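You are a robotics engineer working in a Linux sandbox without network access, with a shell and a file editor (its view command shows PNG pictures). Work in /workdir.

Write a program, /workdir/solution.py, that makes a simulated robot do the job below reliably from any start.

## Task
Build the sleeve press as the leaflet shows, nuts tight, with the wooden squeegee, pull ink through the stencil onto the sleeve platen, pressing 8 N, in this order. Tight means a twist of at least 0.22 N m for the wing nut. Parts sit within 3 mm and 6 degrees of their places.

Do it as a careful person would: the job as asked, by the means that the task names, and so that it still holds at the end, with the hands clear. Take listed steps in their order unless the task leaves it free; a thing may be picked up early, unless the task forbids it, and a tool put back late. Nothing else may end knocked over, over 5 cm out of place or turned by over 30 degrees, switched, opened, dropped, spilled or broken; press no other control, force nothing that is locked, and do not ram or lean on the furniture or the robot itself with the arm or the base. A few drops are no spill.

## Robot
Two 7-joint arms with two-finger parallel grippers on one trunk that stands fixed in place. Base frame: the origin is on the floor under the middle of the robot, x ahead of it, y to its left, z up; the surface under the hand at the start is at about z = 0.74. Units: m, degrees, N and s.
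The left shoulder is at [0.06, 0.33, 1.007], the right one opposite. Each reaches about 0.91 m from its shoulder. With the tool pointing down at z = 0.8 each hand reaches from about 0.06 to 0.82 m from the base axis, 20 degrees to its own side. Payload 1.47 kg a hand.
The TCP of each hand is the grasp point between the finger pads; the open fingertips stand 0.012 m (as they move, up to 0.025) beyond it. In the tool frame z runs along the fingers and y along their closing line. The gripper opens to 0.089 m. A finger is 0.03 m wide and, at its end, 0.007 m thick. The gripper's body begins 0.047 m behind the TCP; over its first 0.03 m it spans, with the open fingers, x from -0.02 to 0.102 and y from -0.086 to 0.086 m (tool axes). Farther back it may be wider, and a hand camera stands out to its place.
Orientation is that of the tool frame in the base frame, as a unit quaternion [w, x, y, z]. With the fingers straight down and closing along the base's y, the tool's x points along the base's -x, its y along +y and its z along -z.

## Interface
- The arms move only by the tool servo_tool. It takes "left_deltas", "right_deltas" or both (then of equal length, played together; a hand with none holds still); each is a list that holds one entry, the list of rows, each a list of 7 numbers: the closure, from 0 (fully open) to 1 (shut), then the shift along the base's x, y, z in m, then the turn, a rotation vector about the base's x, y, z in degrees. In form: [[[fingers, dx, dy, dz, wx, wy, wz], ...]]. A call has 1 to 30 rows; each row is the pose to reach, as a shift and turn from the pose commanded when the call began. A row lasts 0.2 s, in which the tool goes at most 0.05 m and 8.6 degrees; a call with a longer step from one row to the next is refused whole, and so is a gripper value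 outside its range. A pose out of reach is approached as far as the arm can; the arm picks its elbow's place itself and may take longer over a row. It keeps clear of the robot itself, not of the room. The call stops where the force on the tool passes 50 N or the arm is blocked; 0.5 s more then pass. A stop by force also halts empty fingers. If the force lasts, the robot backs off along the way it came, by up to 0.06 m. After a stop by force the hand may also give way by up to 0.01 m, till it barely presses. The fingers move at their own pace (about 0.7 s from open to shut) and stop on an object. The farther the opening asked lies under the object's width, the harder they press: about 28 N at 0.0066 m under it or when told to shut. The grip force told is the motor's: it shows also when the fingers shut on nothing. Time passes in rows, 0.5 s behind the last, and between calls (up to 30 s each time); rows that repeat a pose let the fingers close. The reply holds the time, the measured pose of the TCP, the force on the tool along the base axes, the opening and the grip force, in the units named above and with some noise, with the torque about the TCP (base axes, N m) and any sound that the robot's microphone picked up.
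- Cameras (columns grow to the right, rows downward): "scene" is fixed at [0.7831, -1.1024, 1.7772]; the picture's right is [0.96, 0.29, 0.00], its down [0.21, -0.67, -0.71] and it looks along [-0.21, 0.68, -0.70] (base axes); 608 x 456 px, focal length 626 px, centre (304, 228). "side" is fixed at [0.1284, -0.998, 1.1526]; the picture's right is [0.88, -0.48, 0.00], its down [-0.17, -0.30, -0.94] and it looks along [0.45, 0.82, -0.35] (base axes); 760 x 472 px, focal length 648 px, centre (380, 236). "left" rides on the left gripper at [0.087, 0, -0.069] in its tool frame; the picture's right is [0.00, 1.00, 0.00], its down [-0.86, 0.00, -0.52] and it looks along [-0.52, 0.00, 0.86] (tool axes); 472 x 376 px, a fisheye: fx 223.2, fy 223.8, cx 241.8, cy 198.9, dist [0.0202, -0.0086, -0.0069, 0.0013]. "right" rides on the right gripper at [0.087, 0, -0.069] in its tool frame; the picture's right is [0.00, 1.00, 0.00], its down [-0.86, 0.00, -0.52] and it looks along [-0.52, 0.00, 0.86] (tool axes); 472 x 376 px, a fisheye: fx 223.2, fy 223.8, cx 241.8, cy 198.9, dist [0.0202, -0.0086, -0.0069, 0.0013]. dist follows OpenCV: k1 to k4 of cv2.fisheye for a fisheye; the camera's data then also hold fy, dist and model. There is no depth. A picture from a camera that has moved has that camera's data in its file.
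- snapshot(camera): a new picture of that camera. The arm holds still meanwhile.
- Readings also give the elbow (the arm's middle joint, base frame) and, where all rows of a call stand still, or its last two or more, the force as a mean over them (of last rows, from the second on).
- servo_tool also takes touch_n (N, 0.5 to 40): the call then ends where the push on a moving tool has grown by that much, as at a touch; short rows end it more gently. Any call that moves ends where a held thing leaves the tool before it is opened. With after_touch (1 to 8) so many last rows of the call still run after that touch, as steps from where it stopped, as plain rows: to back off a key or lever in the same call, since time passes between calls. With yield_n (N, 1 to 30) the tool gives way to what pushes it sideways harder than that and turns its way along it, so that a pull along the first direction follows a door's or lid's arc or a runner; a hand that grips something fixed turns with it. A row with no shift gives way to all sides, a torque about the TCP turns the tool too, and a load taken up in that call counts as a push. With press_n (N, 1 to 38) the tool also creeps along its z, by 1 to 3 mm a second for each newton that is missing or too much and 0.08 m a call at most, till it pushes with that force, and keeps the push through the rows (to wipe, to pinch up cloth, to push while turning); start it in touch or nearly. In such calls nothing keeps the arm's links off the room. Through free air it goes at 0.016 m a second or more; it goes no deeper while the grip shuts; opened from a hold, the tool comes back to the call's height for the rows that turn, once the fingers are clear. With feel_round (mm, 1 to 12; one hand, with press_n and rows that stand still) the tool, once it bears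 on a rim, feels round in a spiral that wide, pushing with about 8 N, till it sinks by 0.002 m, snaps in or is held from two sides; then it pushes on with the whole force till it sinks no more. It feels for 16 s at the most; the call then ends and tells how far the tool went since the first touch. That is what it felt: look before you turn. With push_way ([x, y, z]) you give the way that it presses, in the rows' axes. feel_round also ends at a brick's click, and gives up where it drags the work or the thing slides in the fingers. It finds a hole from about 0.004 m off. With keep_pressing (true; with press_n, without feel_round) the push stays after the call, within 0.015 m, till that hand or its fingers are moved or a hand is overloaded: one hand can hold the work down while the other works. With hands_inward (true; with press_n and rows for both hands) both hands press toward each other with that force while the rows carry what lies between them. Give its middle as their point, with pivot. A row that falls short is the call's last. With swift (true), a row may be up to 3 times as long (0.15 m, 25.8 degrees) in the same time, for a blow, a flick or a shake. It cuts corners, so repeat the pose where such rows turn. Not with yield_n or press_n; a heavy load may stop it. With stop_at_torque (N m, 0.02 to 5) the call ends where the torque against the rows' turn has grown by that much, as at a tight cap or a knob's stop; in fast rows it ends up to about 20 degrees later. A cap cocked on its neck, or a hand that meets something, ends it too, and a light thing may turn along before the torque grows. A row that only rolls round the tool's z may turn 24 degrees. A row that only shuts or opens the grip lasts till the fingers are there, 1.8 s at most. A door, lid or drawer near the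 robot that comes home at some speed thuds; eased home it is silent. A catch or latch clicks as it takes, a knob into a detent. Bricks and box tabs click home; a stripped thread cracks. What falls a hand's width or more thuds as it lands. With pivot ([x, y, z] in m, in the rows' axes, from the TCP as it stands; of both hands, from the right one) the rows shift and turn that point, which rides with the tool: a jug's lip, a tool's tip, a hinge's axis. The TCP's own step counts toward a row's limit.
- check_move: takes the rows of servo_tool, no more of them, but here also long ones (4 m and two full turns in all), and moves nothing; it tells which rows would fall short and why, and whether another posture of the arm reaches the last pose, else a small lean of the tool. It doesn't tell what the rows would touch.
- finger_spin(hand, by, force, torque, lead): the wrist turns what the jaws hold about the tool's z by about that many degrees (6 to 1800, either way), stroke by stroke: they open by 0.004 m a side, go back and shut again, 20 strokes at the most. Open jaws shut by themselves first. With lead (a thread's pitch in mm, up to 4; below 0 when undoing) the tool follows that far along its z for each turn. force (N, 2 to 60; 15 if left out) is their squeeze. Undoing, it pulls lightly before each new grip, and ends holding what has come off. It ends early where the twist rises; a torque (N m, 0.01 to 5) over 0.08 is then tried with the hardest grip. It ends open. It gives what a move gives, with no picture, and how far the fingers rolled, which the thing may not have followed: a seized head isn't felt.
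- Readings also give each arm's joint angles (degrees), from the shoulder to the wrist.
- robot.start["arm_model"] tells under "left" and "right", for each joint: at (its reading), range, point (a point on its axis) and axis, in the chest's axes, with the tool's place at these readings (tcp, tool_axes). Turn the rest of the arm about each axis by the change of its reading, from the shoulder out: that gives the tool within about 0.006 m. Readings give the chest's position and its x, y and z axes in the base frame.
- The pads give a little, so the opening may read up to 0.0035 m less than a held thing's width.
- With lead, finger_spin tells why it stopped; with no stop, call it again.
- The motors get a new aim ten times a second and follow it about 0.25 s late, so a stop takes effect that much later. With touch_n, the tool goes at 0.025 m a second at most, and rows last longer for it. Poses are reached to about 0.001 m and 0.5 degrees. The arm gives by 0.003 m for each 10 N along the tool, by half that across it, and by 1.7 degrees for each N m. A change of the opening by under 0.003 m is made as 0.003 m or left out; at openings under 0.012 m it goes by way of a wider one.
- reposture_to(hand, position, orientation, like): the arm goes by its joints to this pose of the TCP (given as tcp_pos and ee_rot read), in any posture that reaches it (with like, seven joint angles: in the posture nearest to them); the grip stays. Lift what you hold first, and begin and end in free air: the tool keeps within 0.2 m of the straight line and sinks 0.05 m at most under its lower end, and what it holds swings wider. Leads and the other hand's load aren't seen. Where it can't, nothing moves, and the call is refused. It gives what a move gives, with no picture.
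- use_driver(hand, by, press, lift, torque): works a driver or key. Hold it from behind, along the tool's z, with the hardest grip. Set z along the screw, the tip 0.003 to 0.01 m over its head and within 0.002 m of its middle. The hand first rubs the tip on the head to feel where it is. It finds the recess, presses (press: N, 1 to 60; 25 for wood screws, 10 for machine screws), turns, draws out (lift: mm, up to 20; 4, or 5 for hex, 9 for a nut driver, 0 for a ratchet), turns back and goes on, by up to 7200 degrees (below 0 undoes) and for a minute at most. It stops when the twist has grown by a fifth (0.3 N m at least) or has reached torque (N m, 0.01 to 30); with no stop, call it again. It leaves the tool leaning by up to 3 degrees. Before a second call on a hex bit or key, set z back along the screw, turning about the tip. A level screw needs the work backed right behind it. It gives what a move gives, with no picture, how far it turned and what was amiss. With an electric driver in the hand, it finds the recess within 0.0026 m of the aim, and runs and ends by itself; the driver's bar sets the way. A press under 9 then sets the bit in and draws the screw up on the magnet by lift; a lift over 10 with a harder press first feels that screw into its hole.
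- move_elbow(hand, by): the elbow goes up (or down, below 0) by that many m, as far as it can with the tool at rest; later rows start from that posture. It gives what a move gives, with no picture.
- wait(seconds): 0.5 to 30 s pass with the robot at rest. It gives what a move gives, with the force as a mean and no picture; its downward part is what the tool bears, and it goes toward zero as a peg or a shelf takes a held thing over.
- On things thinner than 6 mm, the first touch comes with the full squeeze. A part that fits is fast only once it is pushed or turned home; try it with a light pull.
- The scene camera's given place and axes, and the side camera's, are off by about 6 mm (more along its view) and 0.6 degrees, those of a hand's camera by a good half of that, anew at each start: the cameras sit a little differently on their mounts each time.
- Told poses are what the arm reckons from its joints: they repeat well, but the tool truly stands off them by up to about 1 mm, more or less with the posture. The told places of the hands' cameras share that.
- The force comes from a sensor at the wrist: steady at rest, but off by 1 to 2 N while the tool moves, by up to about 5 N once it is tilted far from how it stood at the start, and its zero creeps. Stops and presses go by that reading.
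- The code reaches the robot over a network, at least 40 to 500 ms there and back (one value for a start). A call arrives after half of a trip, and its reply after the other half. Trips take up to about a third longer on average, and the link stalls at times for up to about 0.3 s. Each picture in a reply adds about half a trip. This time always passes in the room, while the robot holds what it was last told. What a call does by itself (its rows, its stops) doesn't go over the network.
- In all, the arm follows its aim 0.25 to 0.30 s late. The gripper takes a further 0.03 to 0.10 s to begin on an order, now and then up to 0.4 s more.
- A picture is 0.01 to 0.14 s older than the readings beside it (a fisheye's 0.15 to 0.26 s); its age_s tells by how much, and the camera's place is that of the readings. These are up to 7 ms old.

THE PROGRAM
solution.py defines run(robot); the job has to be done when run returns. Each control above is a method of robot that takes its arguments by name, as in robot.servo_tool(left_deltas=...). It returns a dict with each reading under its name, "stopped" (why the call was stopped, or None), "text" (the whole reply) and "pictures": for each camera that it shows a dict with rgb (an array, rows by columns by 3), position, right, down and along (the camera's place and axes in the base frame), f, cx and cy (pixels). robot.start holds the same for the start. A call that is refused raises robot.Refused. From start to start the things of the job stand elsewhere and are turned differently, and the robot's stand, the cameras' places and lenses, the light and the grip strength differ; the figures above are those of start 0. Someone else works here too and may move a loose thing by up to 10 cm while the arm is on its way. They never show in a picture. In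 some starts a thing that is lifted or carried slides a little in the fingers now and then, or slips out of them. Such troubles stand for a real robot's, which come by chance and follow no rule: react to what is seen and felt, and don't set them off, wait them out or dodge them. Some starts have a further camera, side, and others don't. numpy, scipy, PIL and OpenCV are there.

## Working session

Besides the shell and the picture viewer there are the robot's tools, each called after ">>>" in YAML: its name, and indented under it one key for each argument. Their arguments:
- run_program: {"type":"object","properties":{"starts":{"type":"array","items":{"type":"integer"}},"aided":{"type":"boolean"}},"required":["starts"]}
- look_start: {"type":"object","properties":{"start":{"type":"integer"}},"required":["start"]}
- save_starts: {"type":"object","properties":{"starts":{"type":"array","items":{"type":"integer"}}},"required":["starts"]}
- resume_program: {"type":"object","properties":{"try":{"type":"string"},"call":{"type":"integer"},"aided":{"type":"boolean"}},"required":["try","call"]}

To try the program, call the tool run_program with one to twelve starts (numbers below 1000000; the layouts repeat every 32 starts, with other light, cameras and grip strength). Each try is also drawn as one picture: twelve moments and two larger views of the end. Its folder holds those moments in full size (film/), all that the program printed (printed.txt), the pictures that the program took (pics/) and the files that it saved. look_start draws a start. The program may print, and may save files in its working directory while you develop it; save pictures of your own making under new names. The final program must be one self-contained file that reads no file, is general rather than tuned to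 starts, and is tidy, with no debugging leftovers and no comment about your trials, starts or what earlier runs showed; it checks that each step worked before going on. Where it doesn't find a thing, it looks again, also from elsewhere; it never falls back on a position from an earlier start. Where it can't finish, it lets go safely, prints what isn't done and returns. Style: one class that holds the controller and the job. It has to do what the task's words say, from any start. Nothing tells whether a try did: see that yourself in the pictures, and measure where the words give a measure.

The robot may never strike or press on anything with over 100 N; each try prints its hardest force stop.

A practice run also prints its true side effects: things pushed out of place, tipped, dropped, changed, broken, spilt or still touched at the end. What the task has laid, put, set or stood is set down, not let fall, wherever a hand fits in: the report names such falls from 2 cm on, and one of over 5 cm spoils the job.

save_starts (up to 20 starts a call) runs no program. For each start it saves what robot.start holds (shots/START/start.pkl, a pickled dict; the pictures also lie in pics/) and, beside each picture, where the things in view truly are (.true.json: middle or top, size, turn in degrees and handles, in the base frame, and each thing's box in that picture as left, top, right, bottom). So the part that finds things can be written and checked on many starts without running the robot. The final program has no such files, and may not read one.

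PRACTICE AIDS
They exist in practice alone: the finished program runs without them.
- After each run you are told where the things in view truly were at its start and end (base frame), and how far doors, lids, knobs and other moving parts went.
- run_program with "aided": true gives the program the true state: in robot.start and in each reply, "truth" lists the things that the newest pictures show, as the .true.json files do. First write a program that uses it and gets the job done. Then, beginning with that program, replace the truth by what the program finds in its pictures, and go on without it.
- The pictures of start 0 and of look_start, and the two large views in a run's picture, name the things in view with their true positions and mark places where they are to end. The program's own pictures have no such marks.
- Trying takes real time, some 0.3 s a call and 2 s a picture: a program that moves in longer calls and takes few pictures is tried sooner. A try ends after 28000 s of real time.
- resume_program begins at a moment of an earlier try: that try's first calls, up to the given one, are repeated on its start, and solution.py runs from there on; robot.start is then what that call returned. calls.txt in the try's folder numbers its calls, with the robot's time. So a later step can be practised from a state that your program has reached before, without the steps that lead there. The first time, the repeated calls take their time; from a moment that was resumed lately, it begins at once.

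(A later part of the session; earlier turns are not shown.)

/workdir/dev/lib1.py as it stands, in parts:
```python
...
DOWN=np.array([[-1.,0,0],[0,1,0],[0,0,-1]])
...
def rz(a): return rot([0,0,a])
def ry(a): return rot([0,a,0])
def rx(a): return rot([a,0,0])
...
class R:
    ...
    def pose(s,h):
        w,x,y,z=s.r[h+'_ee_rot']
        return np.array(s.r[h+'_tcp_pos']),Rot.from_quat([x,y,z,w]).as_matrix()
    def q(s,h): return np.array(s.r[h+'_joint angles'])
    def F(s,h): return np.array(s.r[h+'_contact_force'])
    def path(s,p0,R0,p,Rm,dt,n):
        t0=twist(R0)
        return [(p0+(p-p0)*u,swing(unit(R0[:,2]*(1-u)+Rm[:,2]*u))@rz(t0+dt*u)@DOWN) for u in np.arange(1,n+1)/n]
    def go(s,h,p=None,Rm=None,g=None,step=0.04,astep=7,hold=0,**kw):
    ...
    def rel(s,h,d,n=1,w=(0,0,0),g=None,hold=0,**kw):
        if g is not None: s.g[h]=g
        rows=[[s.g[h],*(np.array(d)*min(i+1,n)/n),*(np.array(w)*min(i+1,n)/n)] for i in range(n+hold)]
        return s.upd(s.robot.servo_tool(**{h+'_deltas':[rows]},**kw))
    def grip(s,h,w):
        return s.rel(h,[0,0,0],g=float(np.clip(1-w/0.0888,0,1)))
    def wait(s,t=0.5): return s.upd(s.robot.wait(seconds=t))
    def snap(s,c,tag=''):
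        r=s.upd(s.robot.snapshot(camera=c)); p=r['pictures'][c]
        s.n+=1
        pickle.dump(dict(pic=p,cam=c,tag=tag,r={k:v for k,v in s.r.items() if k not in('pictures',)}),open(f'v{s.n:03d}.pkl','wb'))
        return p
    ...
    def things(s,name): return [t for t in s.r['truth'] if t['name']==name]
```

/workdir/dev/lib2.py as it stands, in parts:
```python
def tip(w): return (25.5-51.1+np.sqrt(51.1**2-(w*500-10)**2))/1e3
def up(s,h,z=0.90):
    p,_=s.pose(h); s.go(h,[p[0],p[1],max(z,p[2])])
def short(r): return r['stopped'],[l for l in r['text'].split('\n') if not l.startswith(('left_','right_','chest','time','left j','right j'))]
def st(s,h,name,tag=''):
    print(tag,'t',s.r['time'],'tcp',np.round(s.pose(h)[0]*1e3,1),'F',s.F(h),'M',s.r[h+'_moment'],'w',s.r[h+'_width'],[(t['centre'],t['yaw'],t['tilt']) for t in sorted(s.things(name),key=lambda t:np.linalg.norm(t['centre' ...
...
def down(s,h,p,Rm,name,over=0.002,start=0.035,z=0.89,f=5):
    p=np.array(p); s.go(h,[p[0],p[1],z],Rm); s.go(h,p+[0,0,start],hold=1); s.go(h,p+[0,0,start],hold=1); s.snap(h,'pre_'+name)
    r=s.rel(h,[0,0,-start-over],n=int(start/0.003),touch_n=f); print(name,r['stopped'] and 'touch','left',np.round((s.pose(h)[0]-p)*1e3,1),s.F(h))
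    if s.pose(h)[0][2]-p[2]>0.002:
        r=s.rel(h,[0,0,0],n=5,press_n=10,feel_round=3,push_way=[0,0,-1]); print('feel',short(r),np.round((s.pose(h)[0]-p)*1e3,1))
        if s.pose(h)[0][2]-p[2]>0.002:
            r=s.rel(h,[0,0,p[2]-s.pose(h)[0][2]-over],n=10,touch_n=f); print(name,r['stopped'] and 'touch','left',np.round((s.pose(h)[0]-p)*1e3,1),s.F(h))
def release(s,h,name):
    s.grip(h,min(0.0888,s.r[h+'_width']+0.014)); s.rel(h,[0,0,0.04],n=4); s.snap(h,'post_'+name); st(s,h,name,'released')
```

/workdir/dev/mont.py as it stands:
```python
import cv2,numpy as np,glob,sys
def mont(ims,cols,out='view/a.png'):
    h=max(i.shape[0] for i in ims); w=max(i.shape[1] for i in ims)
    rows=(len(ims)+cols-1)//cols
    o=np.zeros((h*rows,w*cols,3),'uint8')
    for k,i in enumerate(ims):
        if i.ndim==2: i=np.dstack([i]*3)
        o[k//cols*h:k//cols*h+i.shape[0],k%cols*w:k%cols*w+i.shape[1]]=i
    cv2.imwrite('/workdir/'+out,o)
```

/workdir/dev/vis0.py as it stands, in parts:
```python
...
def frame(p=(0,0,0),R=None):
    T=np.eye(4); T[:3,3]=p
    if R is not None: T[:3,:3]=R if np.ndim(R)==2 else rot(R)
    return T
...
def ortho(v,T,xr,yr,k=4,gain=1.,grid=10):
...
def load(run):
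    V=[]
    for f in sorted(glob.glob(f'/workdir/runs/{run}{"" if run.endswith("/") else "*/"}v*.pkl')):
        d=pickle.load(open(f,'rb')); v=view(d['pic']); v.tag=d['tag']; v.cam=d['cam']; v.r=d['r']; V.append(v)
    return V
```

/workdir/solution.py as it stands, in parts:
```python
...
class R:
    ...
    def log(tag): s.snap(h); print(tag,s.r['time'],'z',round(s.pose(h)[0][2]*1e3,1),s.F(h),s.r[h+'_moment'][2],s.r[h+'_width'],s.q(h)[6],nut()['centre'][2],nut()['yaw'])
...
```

```bash
cd /workdir
cat > dev/e13.py <<'E'
def gd(s,h,p,Rm,pre=0.012,over=0.002,f=3):
    p=np.array(p); s.go(h,[p[0],p[1],max(0.88,p[2]+0.06)],Rm); s.go(h,p+[0,0,pre+0.01],Rm); s.go(h,p+[0,0,pre+0.01],Rm)
    return s.rel(h,[0,0,-pre-0.01-over],n=12,touch_n=f)
def run(robot):
    s=R(robot); h='right'; s.g[h]=1
    b=np.array([0.4714,-0.09,0.77])
    def nut(): return min(s.things('wing nut'),key=lambda t:-t['centre'][2])
    s.grip(h,0)
    for k in range(14):
        r=s.rel(h,[0,0,0],n=2,w=[0,0,-3],hold=2); s.snap(h)
        print(round(s.q(h)[6],1),r[h+'_moment'][2],s.r[h+'_width'],nut()['yaw'],r.get('sound'),end=' | ')
        if r[h+'_moment'][2]>0.7: break
    print(short(r))
    s.grip(h,0.02); up(s,h,0.9)
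    for name,z0,zg,w in (('platen riser',0.752,0.77,0.036),('sleeve platen',0.752,0.787,0.056)):
        s.snap('scene'); t=s.things(name)[0]; c=np.array(t['centre']); yaw=t['yaw']; print(t)
        yaw=(yaw if t['size'][0]>t['size'][1] else yaw+90)
        Rm=rz(yaw%180-180)@DOWN; z=0.002+tip(w)
        s.grip(h,w+0.016); gd(s,h,[c[0],c[1],z0+z],Rm,over=0); s.grip(h,0); s.rel(h,[0,0,0.02],n=4); up(s,h,0.9)
        down(s,h,[b[0]-0.005,b[1],zg+z],rz(-180)@DOWN,name,start=0.03); release(s,h,name); up(s,h,0.9)
    s.go(h,[0.4,-0.4,1.0],rz(-90)@DOWN)
    h='left'; s.go(h,[0.36,0.14,0.9],rz(90)@DOWN,hold=2); s.snap(h,'pads'); print(s.things('screen pad'),s.things('register fork'))
E
cat dev/lib1.py dev/lib2.py dev/e13.py > solution.py; tail -1 runs/018_start20/calls.txt
```

```text
284 399.6 s snapshot
```

>>> resume_program:
  try: "018_start20"
  call: 284
  aided: true

```text
start 20: the program ran to its end; ended at 476 s after 57 calls; force stops 0; side effects: none; picture: runs/019_start20/film.png
truly, at the start (base frame, m): rail spacer middle [0.524, -0.381, 0.761], turned 165.0 degrees; rail washer middle [0.531, -0.455, 0.762], turned -90.0 degrees; rail spacer middle [0.316, -0.41, 0.761], turned -78.0 degrees; rail washer middle [0.531, -0.511, 0.762], turned -90.0 degrees; register rail middle [0.596, -0.395, 0.762], turned -90.0 degrees; platen riser middle [0.385, -0.492, 0.761], turned 7.0 degrees; sleeve platen middle [0.471, -0.298, 0.758], turned -90.0 degrees; sleeve screen middle [0.515, 0.265, 0.769], turned -90.0 degrees; wing nut middle [0.387, -0.396, 0.76], turned -91.0 degrees; screen pad middle [0.342, 0.184, 0.767], turned -4.0 degrees; wing nut middle [0.313, -0.533, 0.76], turned 158.0 degrees; screen pad middle [0.399,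 0.138, 0.767], turned 80.0 degrees; register fork middle [0.32, 0.338, 0.76], turned -66.0 degrees; wooden squeegee middle [0.511, 0.12, 0.789], turned -90.0 degrees; press base middle [0.471, -0.09, 0.783], turned -90.0 degrees; press board middle [0.471, -0.09, 0.755], turned -90.0 degrees
truly, at the end (base frame, m): rail washer middle [0.574, -0.196, 0.801], turned -92.0 degrees; rail spacer middle [0.576, 0.015, 0.779], turned -79.0 degrees; rail washer middle [0.531, -0.511, 0.762], turned -90.0 degrees; register rail middle [0.575, -0.09, 0.798], turned -90.0 degrees; platen riser middle [0.467, -0.09, 0.779], turned -90.0 degrees; sleeve platen middle [0.466, -0.09, 0.793], turned -90.0 degrees; sleeve screen middle [0.515, 0.265, 0.769], turned -90.0 degrees; wing nut middle [0.575, -0.195, 0.813], turned 56.0 degrees; screen pad middle [0.342, 0.181, 0.767], turned -94.0 degrees; wing nut middle [0.311, -0.532, 0.759], turned 158.0 degrees; screen pad middle [0.398, 0.138, 0.767], turned 171.0 degrees; register fork middle [0.32, 0.338, 0.76], turned -66.0 degrees; wooden squeegee middle [0.511, 0.12, 0.789], turned -90.0 degrees; press base middle [0.471, -0.09, 0.783], turned -90.0 degrees; press board middle [0.471, -0.09, 0.755], turned -90.0 degrees
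97.8 0.16 0.0066 69.0 None | 100.2 0.24 0.0082 69.0 None | 103.0 0.36 0.0097 69.0 None | 105.5 0.59 0.0074 63.0 None | 108.2 0.62 0.0082 61.0 None | 110.9 0.67 0.0086 58.0 None | 113.6 0.74 0.009 56.0 None | (None, ['stops so far: 1, the hardest at 99 N'])
{'name': 'platen riser', 'centre': [0.385, -0.493, 0.761], 'size': [0.036, 0.116, 0.017], 'yaw': 7.0, 'tilt': 0, 'foot_top_z': [0.752, 0.769]}
platen riser touch left [ 0.3 -0.1  0.1] [ 0.  -0.5  0.6]
released t 445.9 tcp [467.  -89.9 837.1] F [0.2 0.  0. ] M [0.01, 0.02, 0.0] w 0.0499 [([0.467, -0.09, 0.779], -90.0, 0)]
{'name': 'sleeve platen', 'centre': [0.471, -0.298, 0.758], 'size': [0.056, 0.15, 0.012], 'yaw': -90.0, 'tilt': 0, 'foot_top_z': [0.752, 0.764]}
sleeve platen touch left [ 0.7 -0.1  1.1] [-0.3  0.2  0.4]
released t 468.4 tcp [466.  -89.9 852.7] F [-0.2  0.1  0.1] M [-0.03, -0.04, 0.0] w 0.0698 [([0.466, -0.09, 0.793], -90.0, 0)]
[{'name': 'screen pad', 'centre': [0.342, 0.181, 0.767], 'size': [0.03, 0.03, 0.043], 'yaw': -94.0, 'tilt': 90, 'foot_top_z': [0.749, 0.784]}, {'name': 'screen pad', 'centre': [0.398, 0.138, 0.767], 'size': [0.03, 0.03, 0.043], 'yaw': 171.0, 'tilt': 90, 'foot_top_z': [0.751, 0.783]}] [{'name': 'register fork', 'centre': [0.32, 0.338, 0.76], 'size': [0.058, 0.016, 0.023], 'yaw': -66.0, 'tilt': 90, 'foot_top_z': [0.752, 0.768]}]
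```

```bash
cd /workdir
cat > dev/t7.py <<'E'
import sys; sys.path.insert(0,'/workdir/dev')
from vis0 import *
v=load('019')[-1]
mont([ortho(v,frame([370,160,767]),(-70,70),(-60,60),k=4,gain=1.3)],1)
E
python3 dev/t7.py; tail -1 runs/019_start20/calls.txt
```

```text
341 475.6 s snapshot
```

View /workdir/view/a.png

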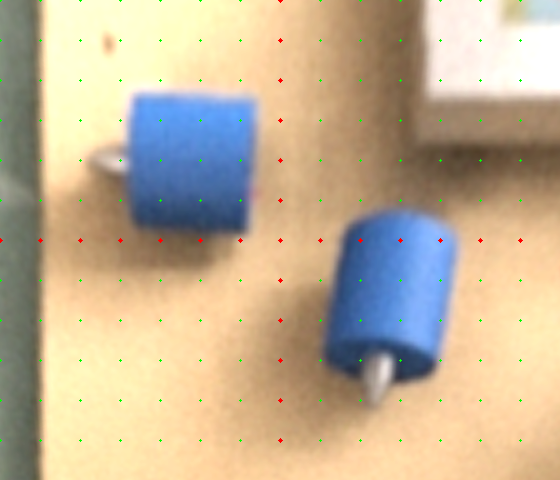

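```bash
cd /workdir && cat > dev/e14.py <<'E'
def gd(s,h,p,Rm,pre=0.012,over=0.002,f=3):
    p=np.array(p); s.go(h,[p[0],p[1],max(0.90,p[2]+0.06)],Rm); s.go(h,p+[0,0,pre+0.01],Rm); s.go(h,p+[0,0,pre+0.01],Rm)
    return s.rel(h,[0,0,-pre-0.01-over],n=12,touch_n=f)
def run(robot):
    s=R(robot); h='left'
    b=np.array([0.4714,-0.09,0.77])
    def near(name,p): s.snap(h); return min(s.things(name),key=lambda t:np.linalg.norm(np.array(t['centre'])[:2]-p[:2]))
    for name,c,az,w,half,rad,goal,gz,lean in (('screen pad',[0.398,0.138,0.767],261,0.030,0.0215,0.015,[-0.11,-0.055,0],0.012,20),('screen pad',[0.342,0.181,0.767],176,0.030,0.0215,0.015,[-0.11,0.055,0],0.012,10),('register fork',[0.32,0.338,0.76],-156,0.058,0.0115,0.008,[0.104,0,0.03],0.006,15)):
        c=np.array(c); s.go(h,[c[0],c[1],0.92]); c=np.array(near(name,c)['centre'])
        P=rz(az+90)@rx(90); a=P[:,2]; Rm=rz(az+180)@ry(-lean)@DOWN; bottom=c-half*a
        e=bottom+0.016*a; e[2]=0.752+0.0015+0.0155*np.sin(np.radians(lean)); p=e-Rm[:,2]*tip(w)+a*0.004
        s.grip(h,w+0.016); gd(s,h,p,Rm,over=0); s.grip(h,0); st(s,h,name,'held'); p=s.pose(h)[0]
        s.rel(h,[0,0,0.02],n=4); up(s,h,0.92)
        Rg=P.T@Rm; pg=P.T@(p-bottom); res=90-lean-66
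        want=rz(0)@rx(res); spot=b+[-0.03,0.11,rad*np.sin(np.radians(res))]; pp=spot+want@pg
        gd(s,h,pp,want@Rg,over=0.003,f=2); s.grip(h,w+0.016); s.wait(1); s.rel(h,[0,0,0.1],n=6); t=near(name,spot); print(t)
        if t['tilt']>5: continue
        c=np.array(t['centre']); z=gz+tip(w); Rm=rz(t['yaw']+90 if w>0.05 else 90)@DOWN
        gd(s,h,[c[0],c[1],0.77+z],Rm,over=0); s.grip(h,0); s.rel(h,[0,0,0.02],n=4); up(s,h,0.92)
        p=b+goal+[0,0,z]; Rm=rz(180 if w>0.05 else 90)@DOWN
        s.go(h,[p[0],p[1],0.92],Rm); s.go(h,p+[0,0,0.02],Rm); t=near(name,p); print(t['centre'],t['yaw']); p[:2]+=(b+goal-t['centre'])[:2]
        gd(s,h,p,Rm,over=0,f=4); print('touch',((s.pose(h)[0]-p)*1e3).round(1))
        for k in range(16):
            r=s.rel(h,[0,0,-0.0015],n=1,hold=2); print(round((s.pose(h)[0]-p)[2]*1e3,1),s.F(h),[v for k,v in r.items() if 'sound' in k or 'hear' in k or 'micro' in k] or '',end=' | ')
            if 'click' in r['text']: print(r['text'].split('\n')[-4:],list(r))
            if s.F(h)[2]>36: break
        s.rel(h,[0,0,0.006]); s.grip(h,w+0.016); up(s,h,0.92); print(near(name,p))
E
cat dev/lib1.py dev/lib2.py dev/e14.py > solution.py
```

```text
(no output)
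```

>>> resume_program:
  try: "019_start20"
  call: 341
  aided: true

```text
start 20: the program ran to its end; ended at 648 s after 122 calls; force stops 0; side effects: none; picture: runs/020_start20/film.png
truly, at the start (base frame, m): rail spacer middle [0.524, -0.381, 0.761], turned 165.0 degrees; rail washer middle [0.531, -0.455, 0.762], turned -90.0 degrees; rail spacer middle [0.316, -0.41, 0.761], turned -78.0 degrees; rail washer middle [0.531, -0.511, 0.762], turned -90.0 degrees; register rail middle [0.596, -0.395, 0.762], turned -90.0 degrees; platen riser middle [0.385, -0.492, 0.761], turned 7.0 degrees; sleeve platen middle [0.471, -0.298, 0.758], turned -90.0 degrees; sleeve screen middle [0.515, 0.265, 0.769], turned -90.0 degrees; wing nut middle [0.387, -0.396, 0.76], turned -91.0 degrees; screen pad middle [0.342, 0.184, 0.767], turned -4.0 degrees; wing nut middle [0.313, -0.533, 0.76], turned 158.0 degrees; screen pad middle [0.399, 0.138, 0.767], turned 80.0 degrees; register fork middle [0.32, 0.338, 0.76], turned -66.0 degrees; wooden squeegee middle [0.511, 0.12, 0.789], turned -90.0 degrees; press base middle [0.471, -0.09, 0.783], turned -90.0 degrees; press board middle [0.471, -0.09, 0.755], turned -90.0 degrees
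truly, at the end (base frame, m): rail washer middle [0.575, -0.196, 0.801], turned -91.0 degrees; rail washer middle [0.532, -0.511, 0.762], turned -90.0 degrees; register rail middle [0.576, -0.091, 0.798], turned -90.0 degrees; platen riser middle [0.388, -0.493, 0.761], turned 6.0 degrees; sleeve platen middle [0.466, -0.091, 0.792], turned -89.0 degrees; sleeve screen middle [0.515, 0.264, 0.769], turned -90.0 degrees; wing nut middle [0.576, -0.196, 0.813], turned 56.0 degrees; screen pad middle [0.362, -0.036, 0.792], turned 77.0 degrees; wing nut middle [0.311, -0.532, 0.759], turned 158.0 degrees; screen pad middle [0.362, -0.146, 0.792], turned 101.0 degrees; register fork middle [0.36, 0.29, 0.76], turned -66.0 degrees; wooden squeegee middle [0.517, 0.121, 0.789], turned -90.0 degrees; press base middle [0.472, -0.091, 0.783], turned -90.0 degrees; press board middle [0.471, -0.09, 0.755], turned -90.0 degrees; press leaflet middle [0.778, -0.174, 0.873], turned -84.0 degrees
held t 485.5 tcp [396.9 130.4 782.8] F [-1.   0.1  0.7] M [-0.04, -0.05, -0.01] w 0.0269 [([0.398, 0.138, 0.767], 172.0, 90)]
{'name': 'screen pad', 'centre': [0.442, 0.019, 0.791], 'size': [0.03, 0.03, 0.043], 'yaw': 97.0, 'tilt': 0, 'foot_top_z': [0.77, 0.813]}
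[0.362, -0.144, 0.811] 98.0
touch [ 0.1 -0.2  4.3]
4.3 [-0.8  0.2  2.4]  | 4.2 [-2.   1.7  5.8]  | 4.2 [-2.5  3.   7.9]  | 4.1 [-3.3  4.7 11.6]  | 4.2 [-4.1  5.7 13.3]  | 4.1 [-5.2  7.4 17. ]  | 4.1 [-5.3  8.3 18.5]  | 4.0 [-6.1  7.8 19.6]  | 3.1 [-6.2 10.5 22.5] ['snap'] | 3.1 [-7.6 12.1 25.9]  | 3.1 [-8.2 13.  27.8]  | 3.1 [-9.  14.7 31. ]  | 2.4 [-9.5 15.4 32.1]  | 1.8 [-9.4 14.9 32.4]  | 1.1 [-8.9 13.6 33.7]  | 0.2 [-9.  14.  34.5]  | MISS left [-0.0004  0.0015 -0.0147] [ 0.4  0.1 -0.1] [ 45.5  21.5  14.2 100.   -6.4  59.2 -28. ]
{'name': 'screen pad', 'centre': [0.361, -0.146, 0.792], 'size': [0.03, 0.03, 0.043], 'yaw': 101.0, 'tilt': 0, 'foot_top_z': [0.77, 0.813]}
held t 558.0 tcp [339.  180.1 782.1] F [-0.5  0.2 -0.5] M [-0.02, -0.09, 0.03] w 0.0261 [([0.342, 0.18, 0.767], -94.0, 90)]
{'name': 'screen pad', 'centre': [0.441, 0.021, 0.791], 'size': [0.03, 0.03, 0.043], 'yaw': 77.0, 'tilt': 0, 'foot_top_z': [0.77, 0.813]}
[0.361, -0.035, 0.812] 77.0
touch [ 0.2 -0.4  7.6]
7.2 [-2.  -1.9  1.1]  | 5.5 [-2.  -2.2  1.2]  | 3.9 [-2.1 -2.2  1.2]  | 2.2 [-1.7 -4.3 -0.2]  | 1.6 [-1.9 -4.1 -0.1]  | 1.5 [-2.7 -3.2  3.8]  | 1.4 [-2.9 -1.8  6.3]  | 1.1 [-3.8 -0.4 11. ]  | 1.1 [-3.2  0.1 13.1]  | 1.0 [-4.2  1.5 17.7]  | 0.9 [-4.6  2.9 20.3]  | 0.2 [-6.   5.  23.7] ['snap'] | 0.2 [-6.9  6.3 26.6]  | 0.2 [-8.   8.4 31.6]  | 0.2 [-8.2  9.5 34. ]  | -0.8 [-8.6 10.3 37. ]  | MISS left [ 0.0007  0.0023 -0.0086] [-0.2 -0.2  0.1] [153.1 -27.5 -95.3 120.  -31.8  61.1 -16.4]
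{'name': 'screen pad', 'centre': [0.362, -0.036, 0.792], 'size': [0.03, 0.03, 0.043], 'yaw': 77.0, 'tilt': 0, 'foot_top_z': [0.77, 0.813]}
held t 630.8 tcp [307.4 332.9 778.1] F [-0.2  0.2  0.3] M [-0.02, -0.01, 0.02] w 0.0 [([0.36, 0.29, 0.76], -66.0, 90)]
{'name': 'register fork', 'centre': [0.36, 0.29, 0.76], 'size': [0.058, 0.016, 0.023], 'yaw': -66.0, 'tilt': 90, 'foot_top_z': [0.752, 0.768]}
```

```bash
cd /workdir && grep -o "'[a-z_ ]*sound[a-z_ ]*'\|sound[^;]*" runs/020_start20/printed.txt | head -3
cat > dev/p1_geo.py <<'E'
"""Builds the sleeve press from its loose parts and pulls one print with the squeegee.

Lengths are in mm, angles in degrees, forces in N. A pose is a 4 x 4 matrix. A part's own frame has its origin in
the middle of its underside, z up and x along its length. The press frame has its origin in the middle of the base's
top and x toward the studs.
"""
from types import SimpleNamespace

import cv2
import numpy as np
from scipy.spatial import ConvexHull
from scipy.spatial.transform import Rotation

UP = np.array([0., 0., 1.])
DOWN = np.diag([-1., 1., -1.])
inv = np.linalg.inv
norm = np.linalg.norm


# ---------------------------------------------------------------- geometry

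def rot(vector):
    return Rotation.from_rotvec(vector, degrees=True).as_matrix()


def rotvec(matrix):
    return Rotation.from_matrix(matrix).as_rotvec(degrees=True)


def unit(v):
    return v / np.maximum(norm(v, axis=-1, keepdims=True), 1e-12)


def wrap(angle, period=360):
    return (angle + period / 2) % period - period / 2


def angle_between(a, b):
    return np.degrees(np.arccos(np.clip(np.sum(unit(a) * unit(b), axis=-1), -1, 1)))


def bearing(v):
    return np.degrees(np.arctan2(v[..., 1], v[..., 0]))


def frame(place=(0, 0, 0), turn=(0, 0, 0)):
    """A pose from a position and a rotation (vector or matrix)."""
    pose = np.eye(4)
    pose[:3, :3] = turn if np.ndim(turn) == 2 else rot(turn)
    pose[:3, 3] = place
    return pose


def apply(pose, points):
    return np.asarray(points) @ pose[:3, :3].T + pose[:3, 3]


def shifted(pose, by):
    return frame(pose[:3, 3] + by, pose[:3, :3])


def turned_about(pose, point, turn):
    return frame(point, turn) @ frame(-np.asarray(point)) @ pose


def swing(start, end):
    """The shortest rotation that takes one direction to another."""
    axis = np.cross(start, end)
    return rot((unit(axis) if norm(axis) > 1e-9 else np.array([1., 0, 0])) * angle_between(start, end))


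def tool_turn(azimuth, lean=0.):
    """Tool orientation with the camera's side toward azimuth; a positive lean raises the camera."""
    return rot([0, 0, azimuth + 180]) @ rot([0, lean, 0]) @ DOWN


def twist_of(turn):
    """The azimuth that the camera's side has once the tool is swung to point straight down."""
    return bearing(swing(turn[:, 2], -UP) @ turn[:, 0])


def box(xs, ys, zs):
    return np.array([[x, y, z] for x in xs for y in ys for z in zs], float)


def lathe(profile, x=0., y=0., sides=32):
    """A convex solid of revolution from (radius, height) pairs."""
    angles = np.arange(sides) * 2 * np.pi / sides
    return np.array([[x + r * np.cos(a), y + r * np.sin(a), z] for r, z in profile for a in angles])


def slab(outline, thickness, side=1):
    """A convex plate in the x-z plane from (x, z) pairs, mirrored in x if side is -1."""
    return np.array([[side * x, y, z] for x, z in outline for y in (-thickness / 2, thickness / 2)], float)


def fingertip(opening):
    """How far the fingertips stand beyond the TCP."""
    return np.sqrt(51.1 ** 2 - (opening / 2 - 10) ** 2) - 25.6
E
cat > dev/col.py <<'E'
import pickle
OPEN=88.8
SHOULDER={'left':np.array([60.,330,1007]),'right':np.array([60.,-330,1007])}
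SIDE={'left':1,'right':-1}
CAMERA=np.array([87.,0,-69])
class C:
    def __init__(s,robot): s.robot=robot; s.state=dict(robot.start); s.opening={'left':OPEN,'right':OPEN}; s.log=[]
    def pose(s,h):
        w,x,y,z=s.state[h+'_ee_rot']; return frame(np.array(s.state[h+'_tcp_pos'])*1e3,Rotation.from_quat([x,y,z,w]).as_matrix())
    def play(s,h,poses,**o):
        o0=s.pose(h)
        for i in range(0,len(poses),30):
            ch=poses[i:i+30]
            rows=[[1-s.opening[h]/OPEN,*((p[:3,3]-o0[:3,3])/1e3),*rotvec(p[:3,:3]@o0[:3,:3].T)] for p in ch]
            r=s.robot.servo_tool(**{h+'_deltas':[rows]},**o); s.state.update(r); o0=ch[-1]
            if r['stopped']: break
        return r
    def roll(s,h,T): return wrap(bearing(T[:3,3]-SHOULDER[h])-twist_of(T[:3,:3]))
    def go(s,h,T,hold=2,step=45):
        A=s.pose(h); a0,a1=twist_of(A[:3,:3]),twist_of(T[:3,:3])
        q7=s.state[h+'_joint angles'][6]; db=wrap(bearing(T[:3,3]-SHOULDER[h])-bearing(A[:3,3]-SHOULDER[h]))
        d=wrap(a1-a0); q=q7+db-d; d+=q-wrap(q)
        n=int(np.ceil(max(norm(T[:3,3]-A[:3,3])/step,(abs(d)+angle_between(A[:3,2],T[:3,2]))/8.2,1)))
        P=[frame(A[:3,3]*(1-u)+T[:3,3]*u,swing(-UP,A[:3,2]*(1-u)+T[:3,2]*u)@tool_turn(a0+d*u)) for u in np.arange(1,n+1)/n]
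        r=s.play(h,P+[T]*hold); B=s.pose(h)
        if r['stopped'] or norm(B[:3,3]-T[:3,3])>3 or norm(rotvec(B[:3,:3]@T[:3,:3].T))>2: print('MISS',h,r['stopped'],T[:3,3].round(),s.state[h+'_joint angles'])
    def snap(s,c,tag,h=None):
        r=s.robot.snapshot(camera=c); s.state.update(r); p=dict(r['pictures'][c])
        s.log.append(dict(pic=p,cam=c,tag=tag,r={k:v for k,v in s.state.items() if k not in('pictures','arm_model')}))
    def cam(s,h,p,az,tag):
        R=tool_turn(az); s.go(h,frame(np.array(p)-R@CAMERA,R)); s.snap(h,tag)
def run(robot):
    s=C(robot)
    for h in SIDE: s.cam(h,[470,SIDE[h]*300,1100],SIDE[h]*90,'over')
    s.snap('scene','over')
    T={}
    for l in s.log:
        for t in l['r']['truth']: T[(t['name'],round(t['centre'][0],2),round(t['centre'][1],2))]=t
    T=list(T.values()); b=np.array([t for t in T if t['name']=='press base'][0]['centre'])*1e3; b[2]=770
    park=lambda h: s.go(h,frame([330,SIDE[h]*470,1080],tool_turn(SIDE[h]*45)),hold=0)
    park('left')
    for h in('right','left'):
        g=SIDE[h]
        for y in(480,330,180): s.cam(h,b+[0,g*y,230],g*90,'survey')
        p=b+[0,0,130]; d=SHOULDER[h]-p; d[2]=0; p=p+unit(d)*max(norm(d)-610,0)
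        s.go(h,frame(p,s.pose(h)[:3,:3])); a=twist_of(s.pose(h)[:3,:3])+s.state[h+'_joint angles'][6]
        for q in np.array([-135,-45,45,135])*g: s.go(h,frame(p,tool_turn(a-q))); s.snap(h,'spin')
        s.opening[h]=0; R=tool_turn(bearing(-d)); p=b+[-20,g*75,0]
        s.go(h,frame(p+[0,0,80],R)); s.go(h,frame(p+[0,0,36],R)); A=s.pose(h)
        r=s.play(h,[shifted(A,-UP*k) for k in range(1,20)],touch_n=2); print('touch',h,(s.pose(h)[2,3]-fingertip(0)).round(2),s.state[h+'_contact_force']); s.snap(h,'touch')
        s.go(h,frame(p+[0,0,130],R),hold=0); s.opening[h]=OPEN
        seen=[]
        for t in sorted(T,key=lambda t:t['centre'][1]*g):
            c=np.array(t['centre'])*1e3
            if t['name'].split()[-1] not in('spacer','washer','rail','riser','platen','screen','nut','pad','fork','squeegee') or (c[1]-b[1])*g<0 or any(n==t['name'] and norm(c-e)<15 for n,e in seen): continue
            seen.append((t['name'],c))
            az=bearing(c-SHOULDER[h]); R=tool_turn(az); H=190 if max(t['size'])>0.07 else 135
            for x,y in((-10,60),(-10,-60),(65,0)):
                p=c+R@[x,y,-H]; p[2]=max(p[2],925 if h=='left' else 0); s.cam(h,p,az,(t['name'],len(seen)))
        s.go(h,shifted(s.pose(h),UP*100),hold=0); park(h)
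    pickle.dump(s.log,open('log.pkl','wb'))
E
cat dev/p1_geo.py dev/col.py > solution.py; python3 -c "
import sys; sys.path.insert(0,'dev')
from p1_geo import *
print(tool_turn(0,30).round(2), twist_of(tool_turn(40,30)))"; df -h /workdir | tail -1
```

```text
[[ 0.87 -0.    0.5 ]
 [-0.   -1.   -0.  ]
 [ 0.5   0.   -0.87]] 40.0
/dev/vda        252G  1.9G   80G   3% /
```

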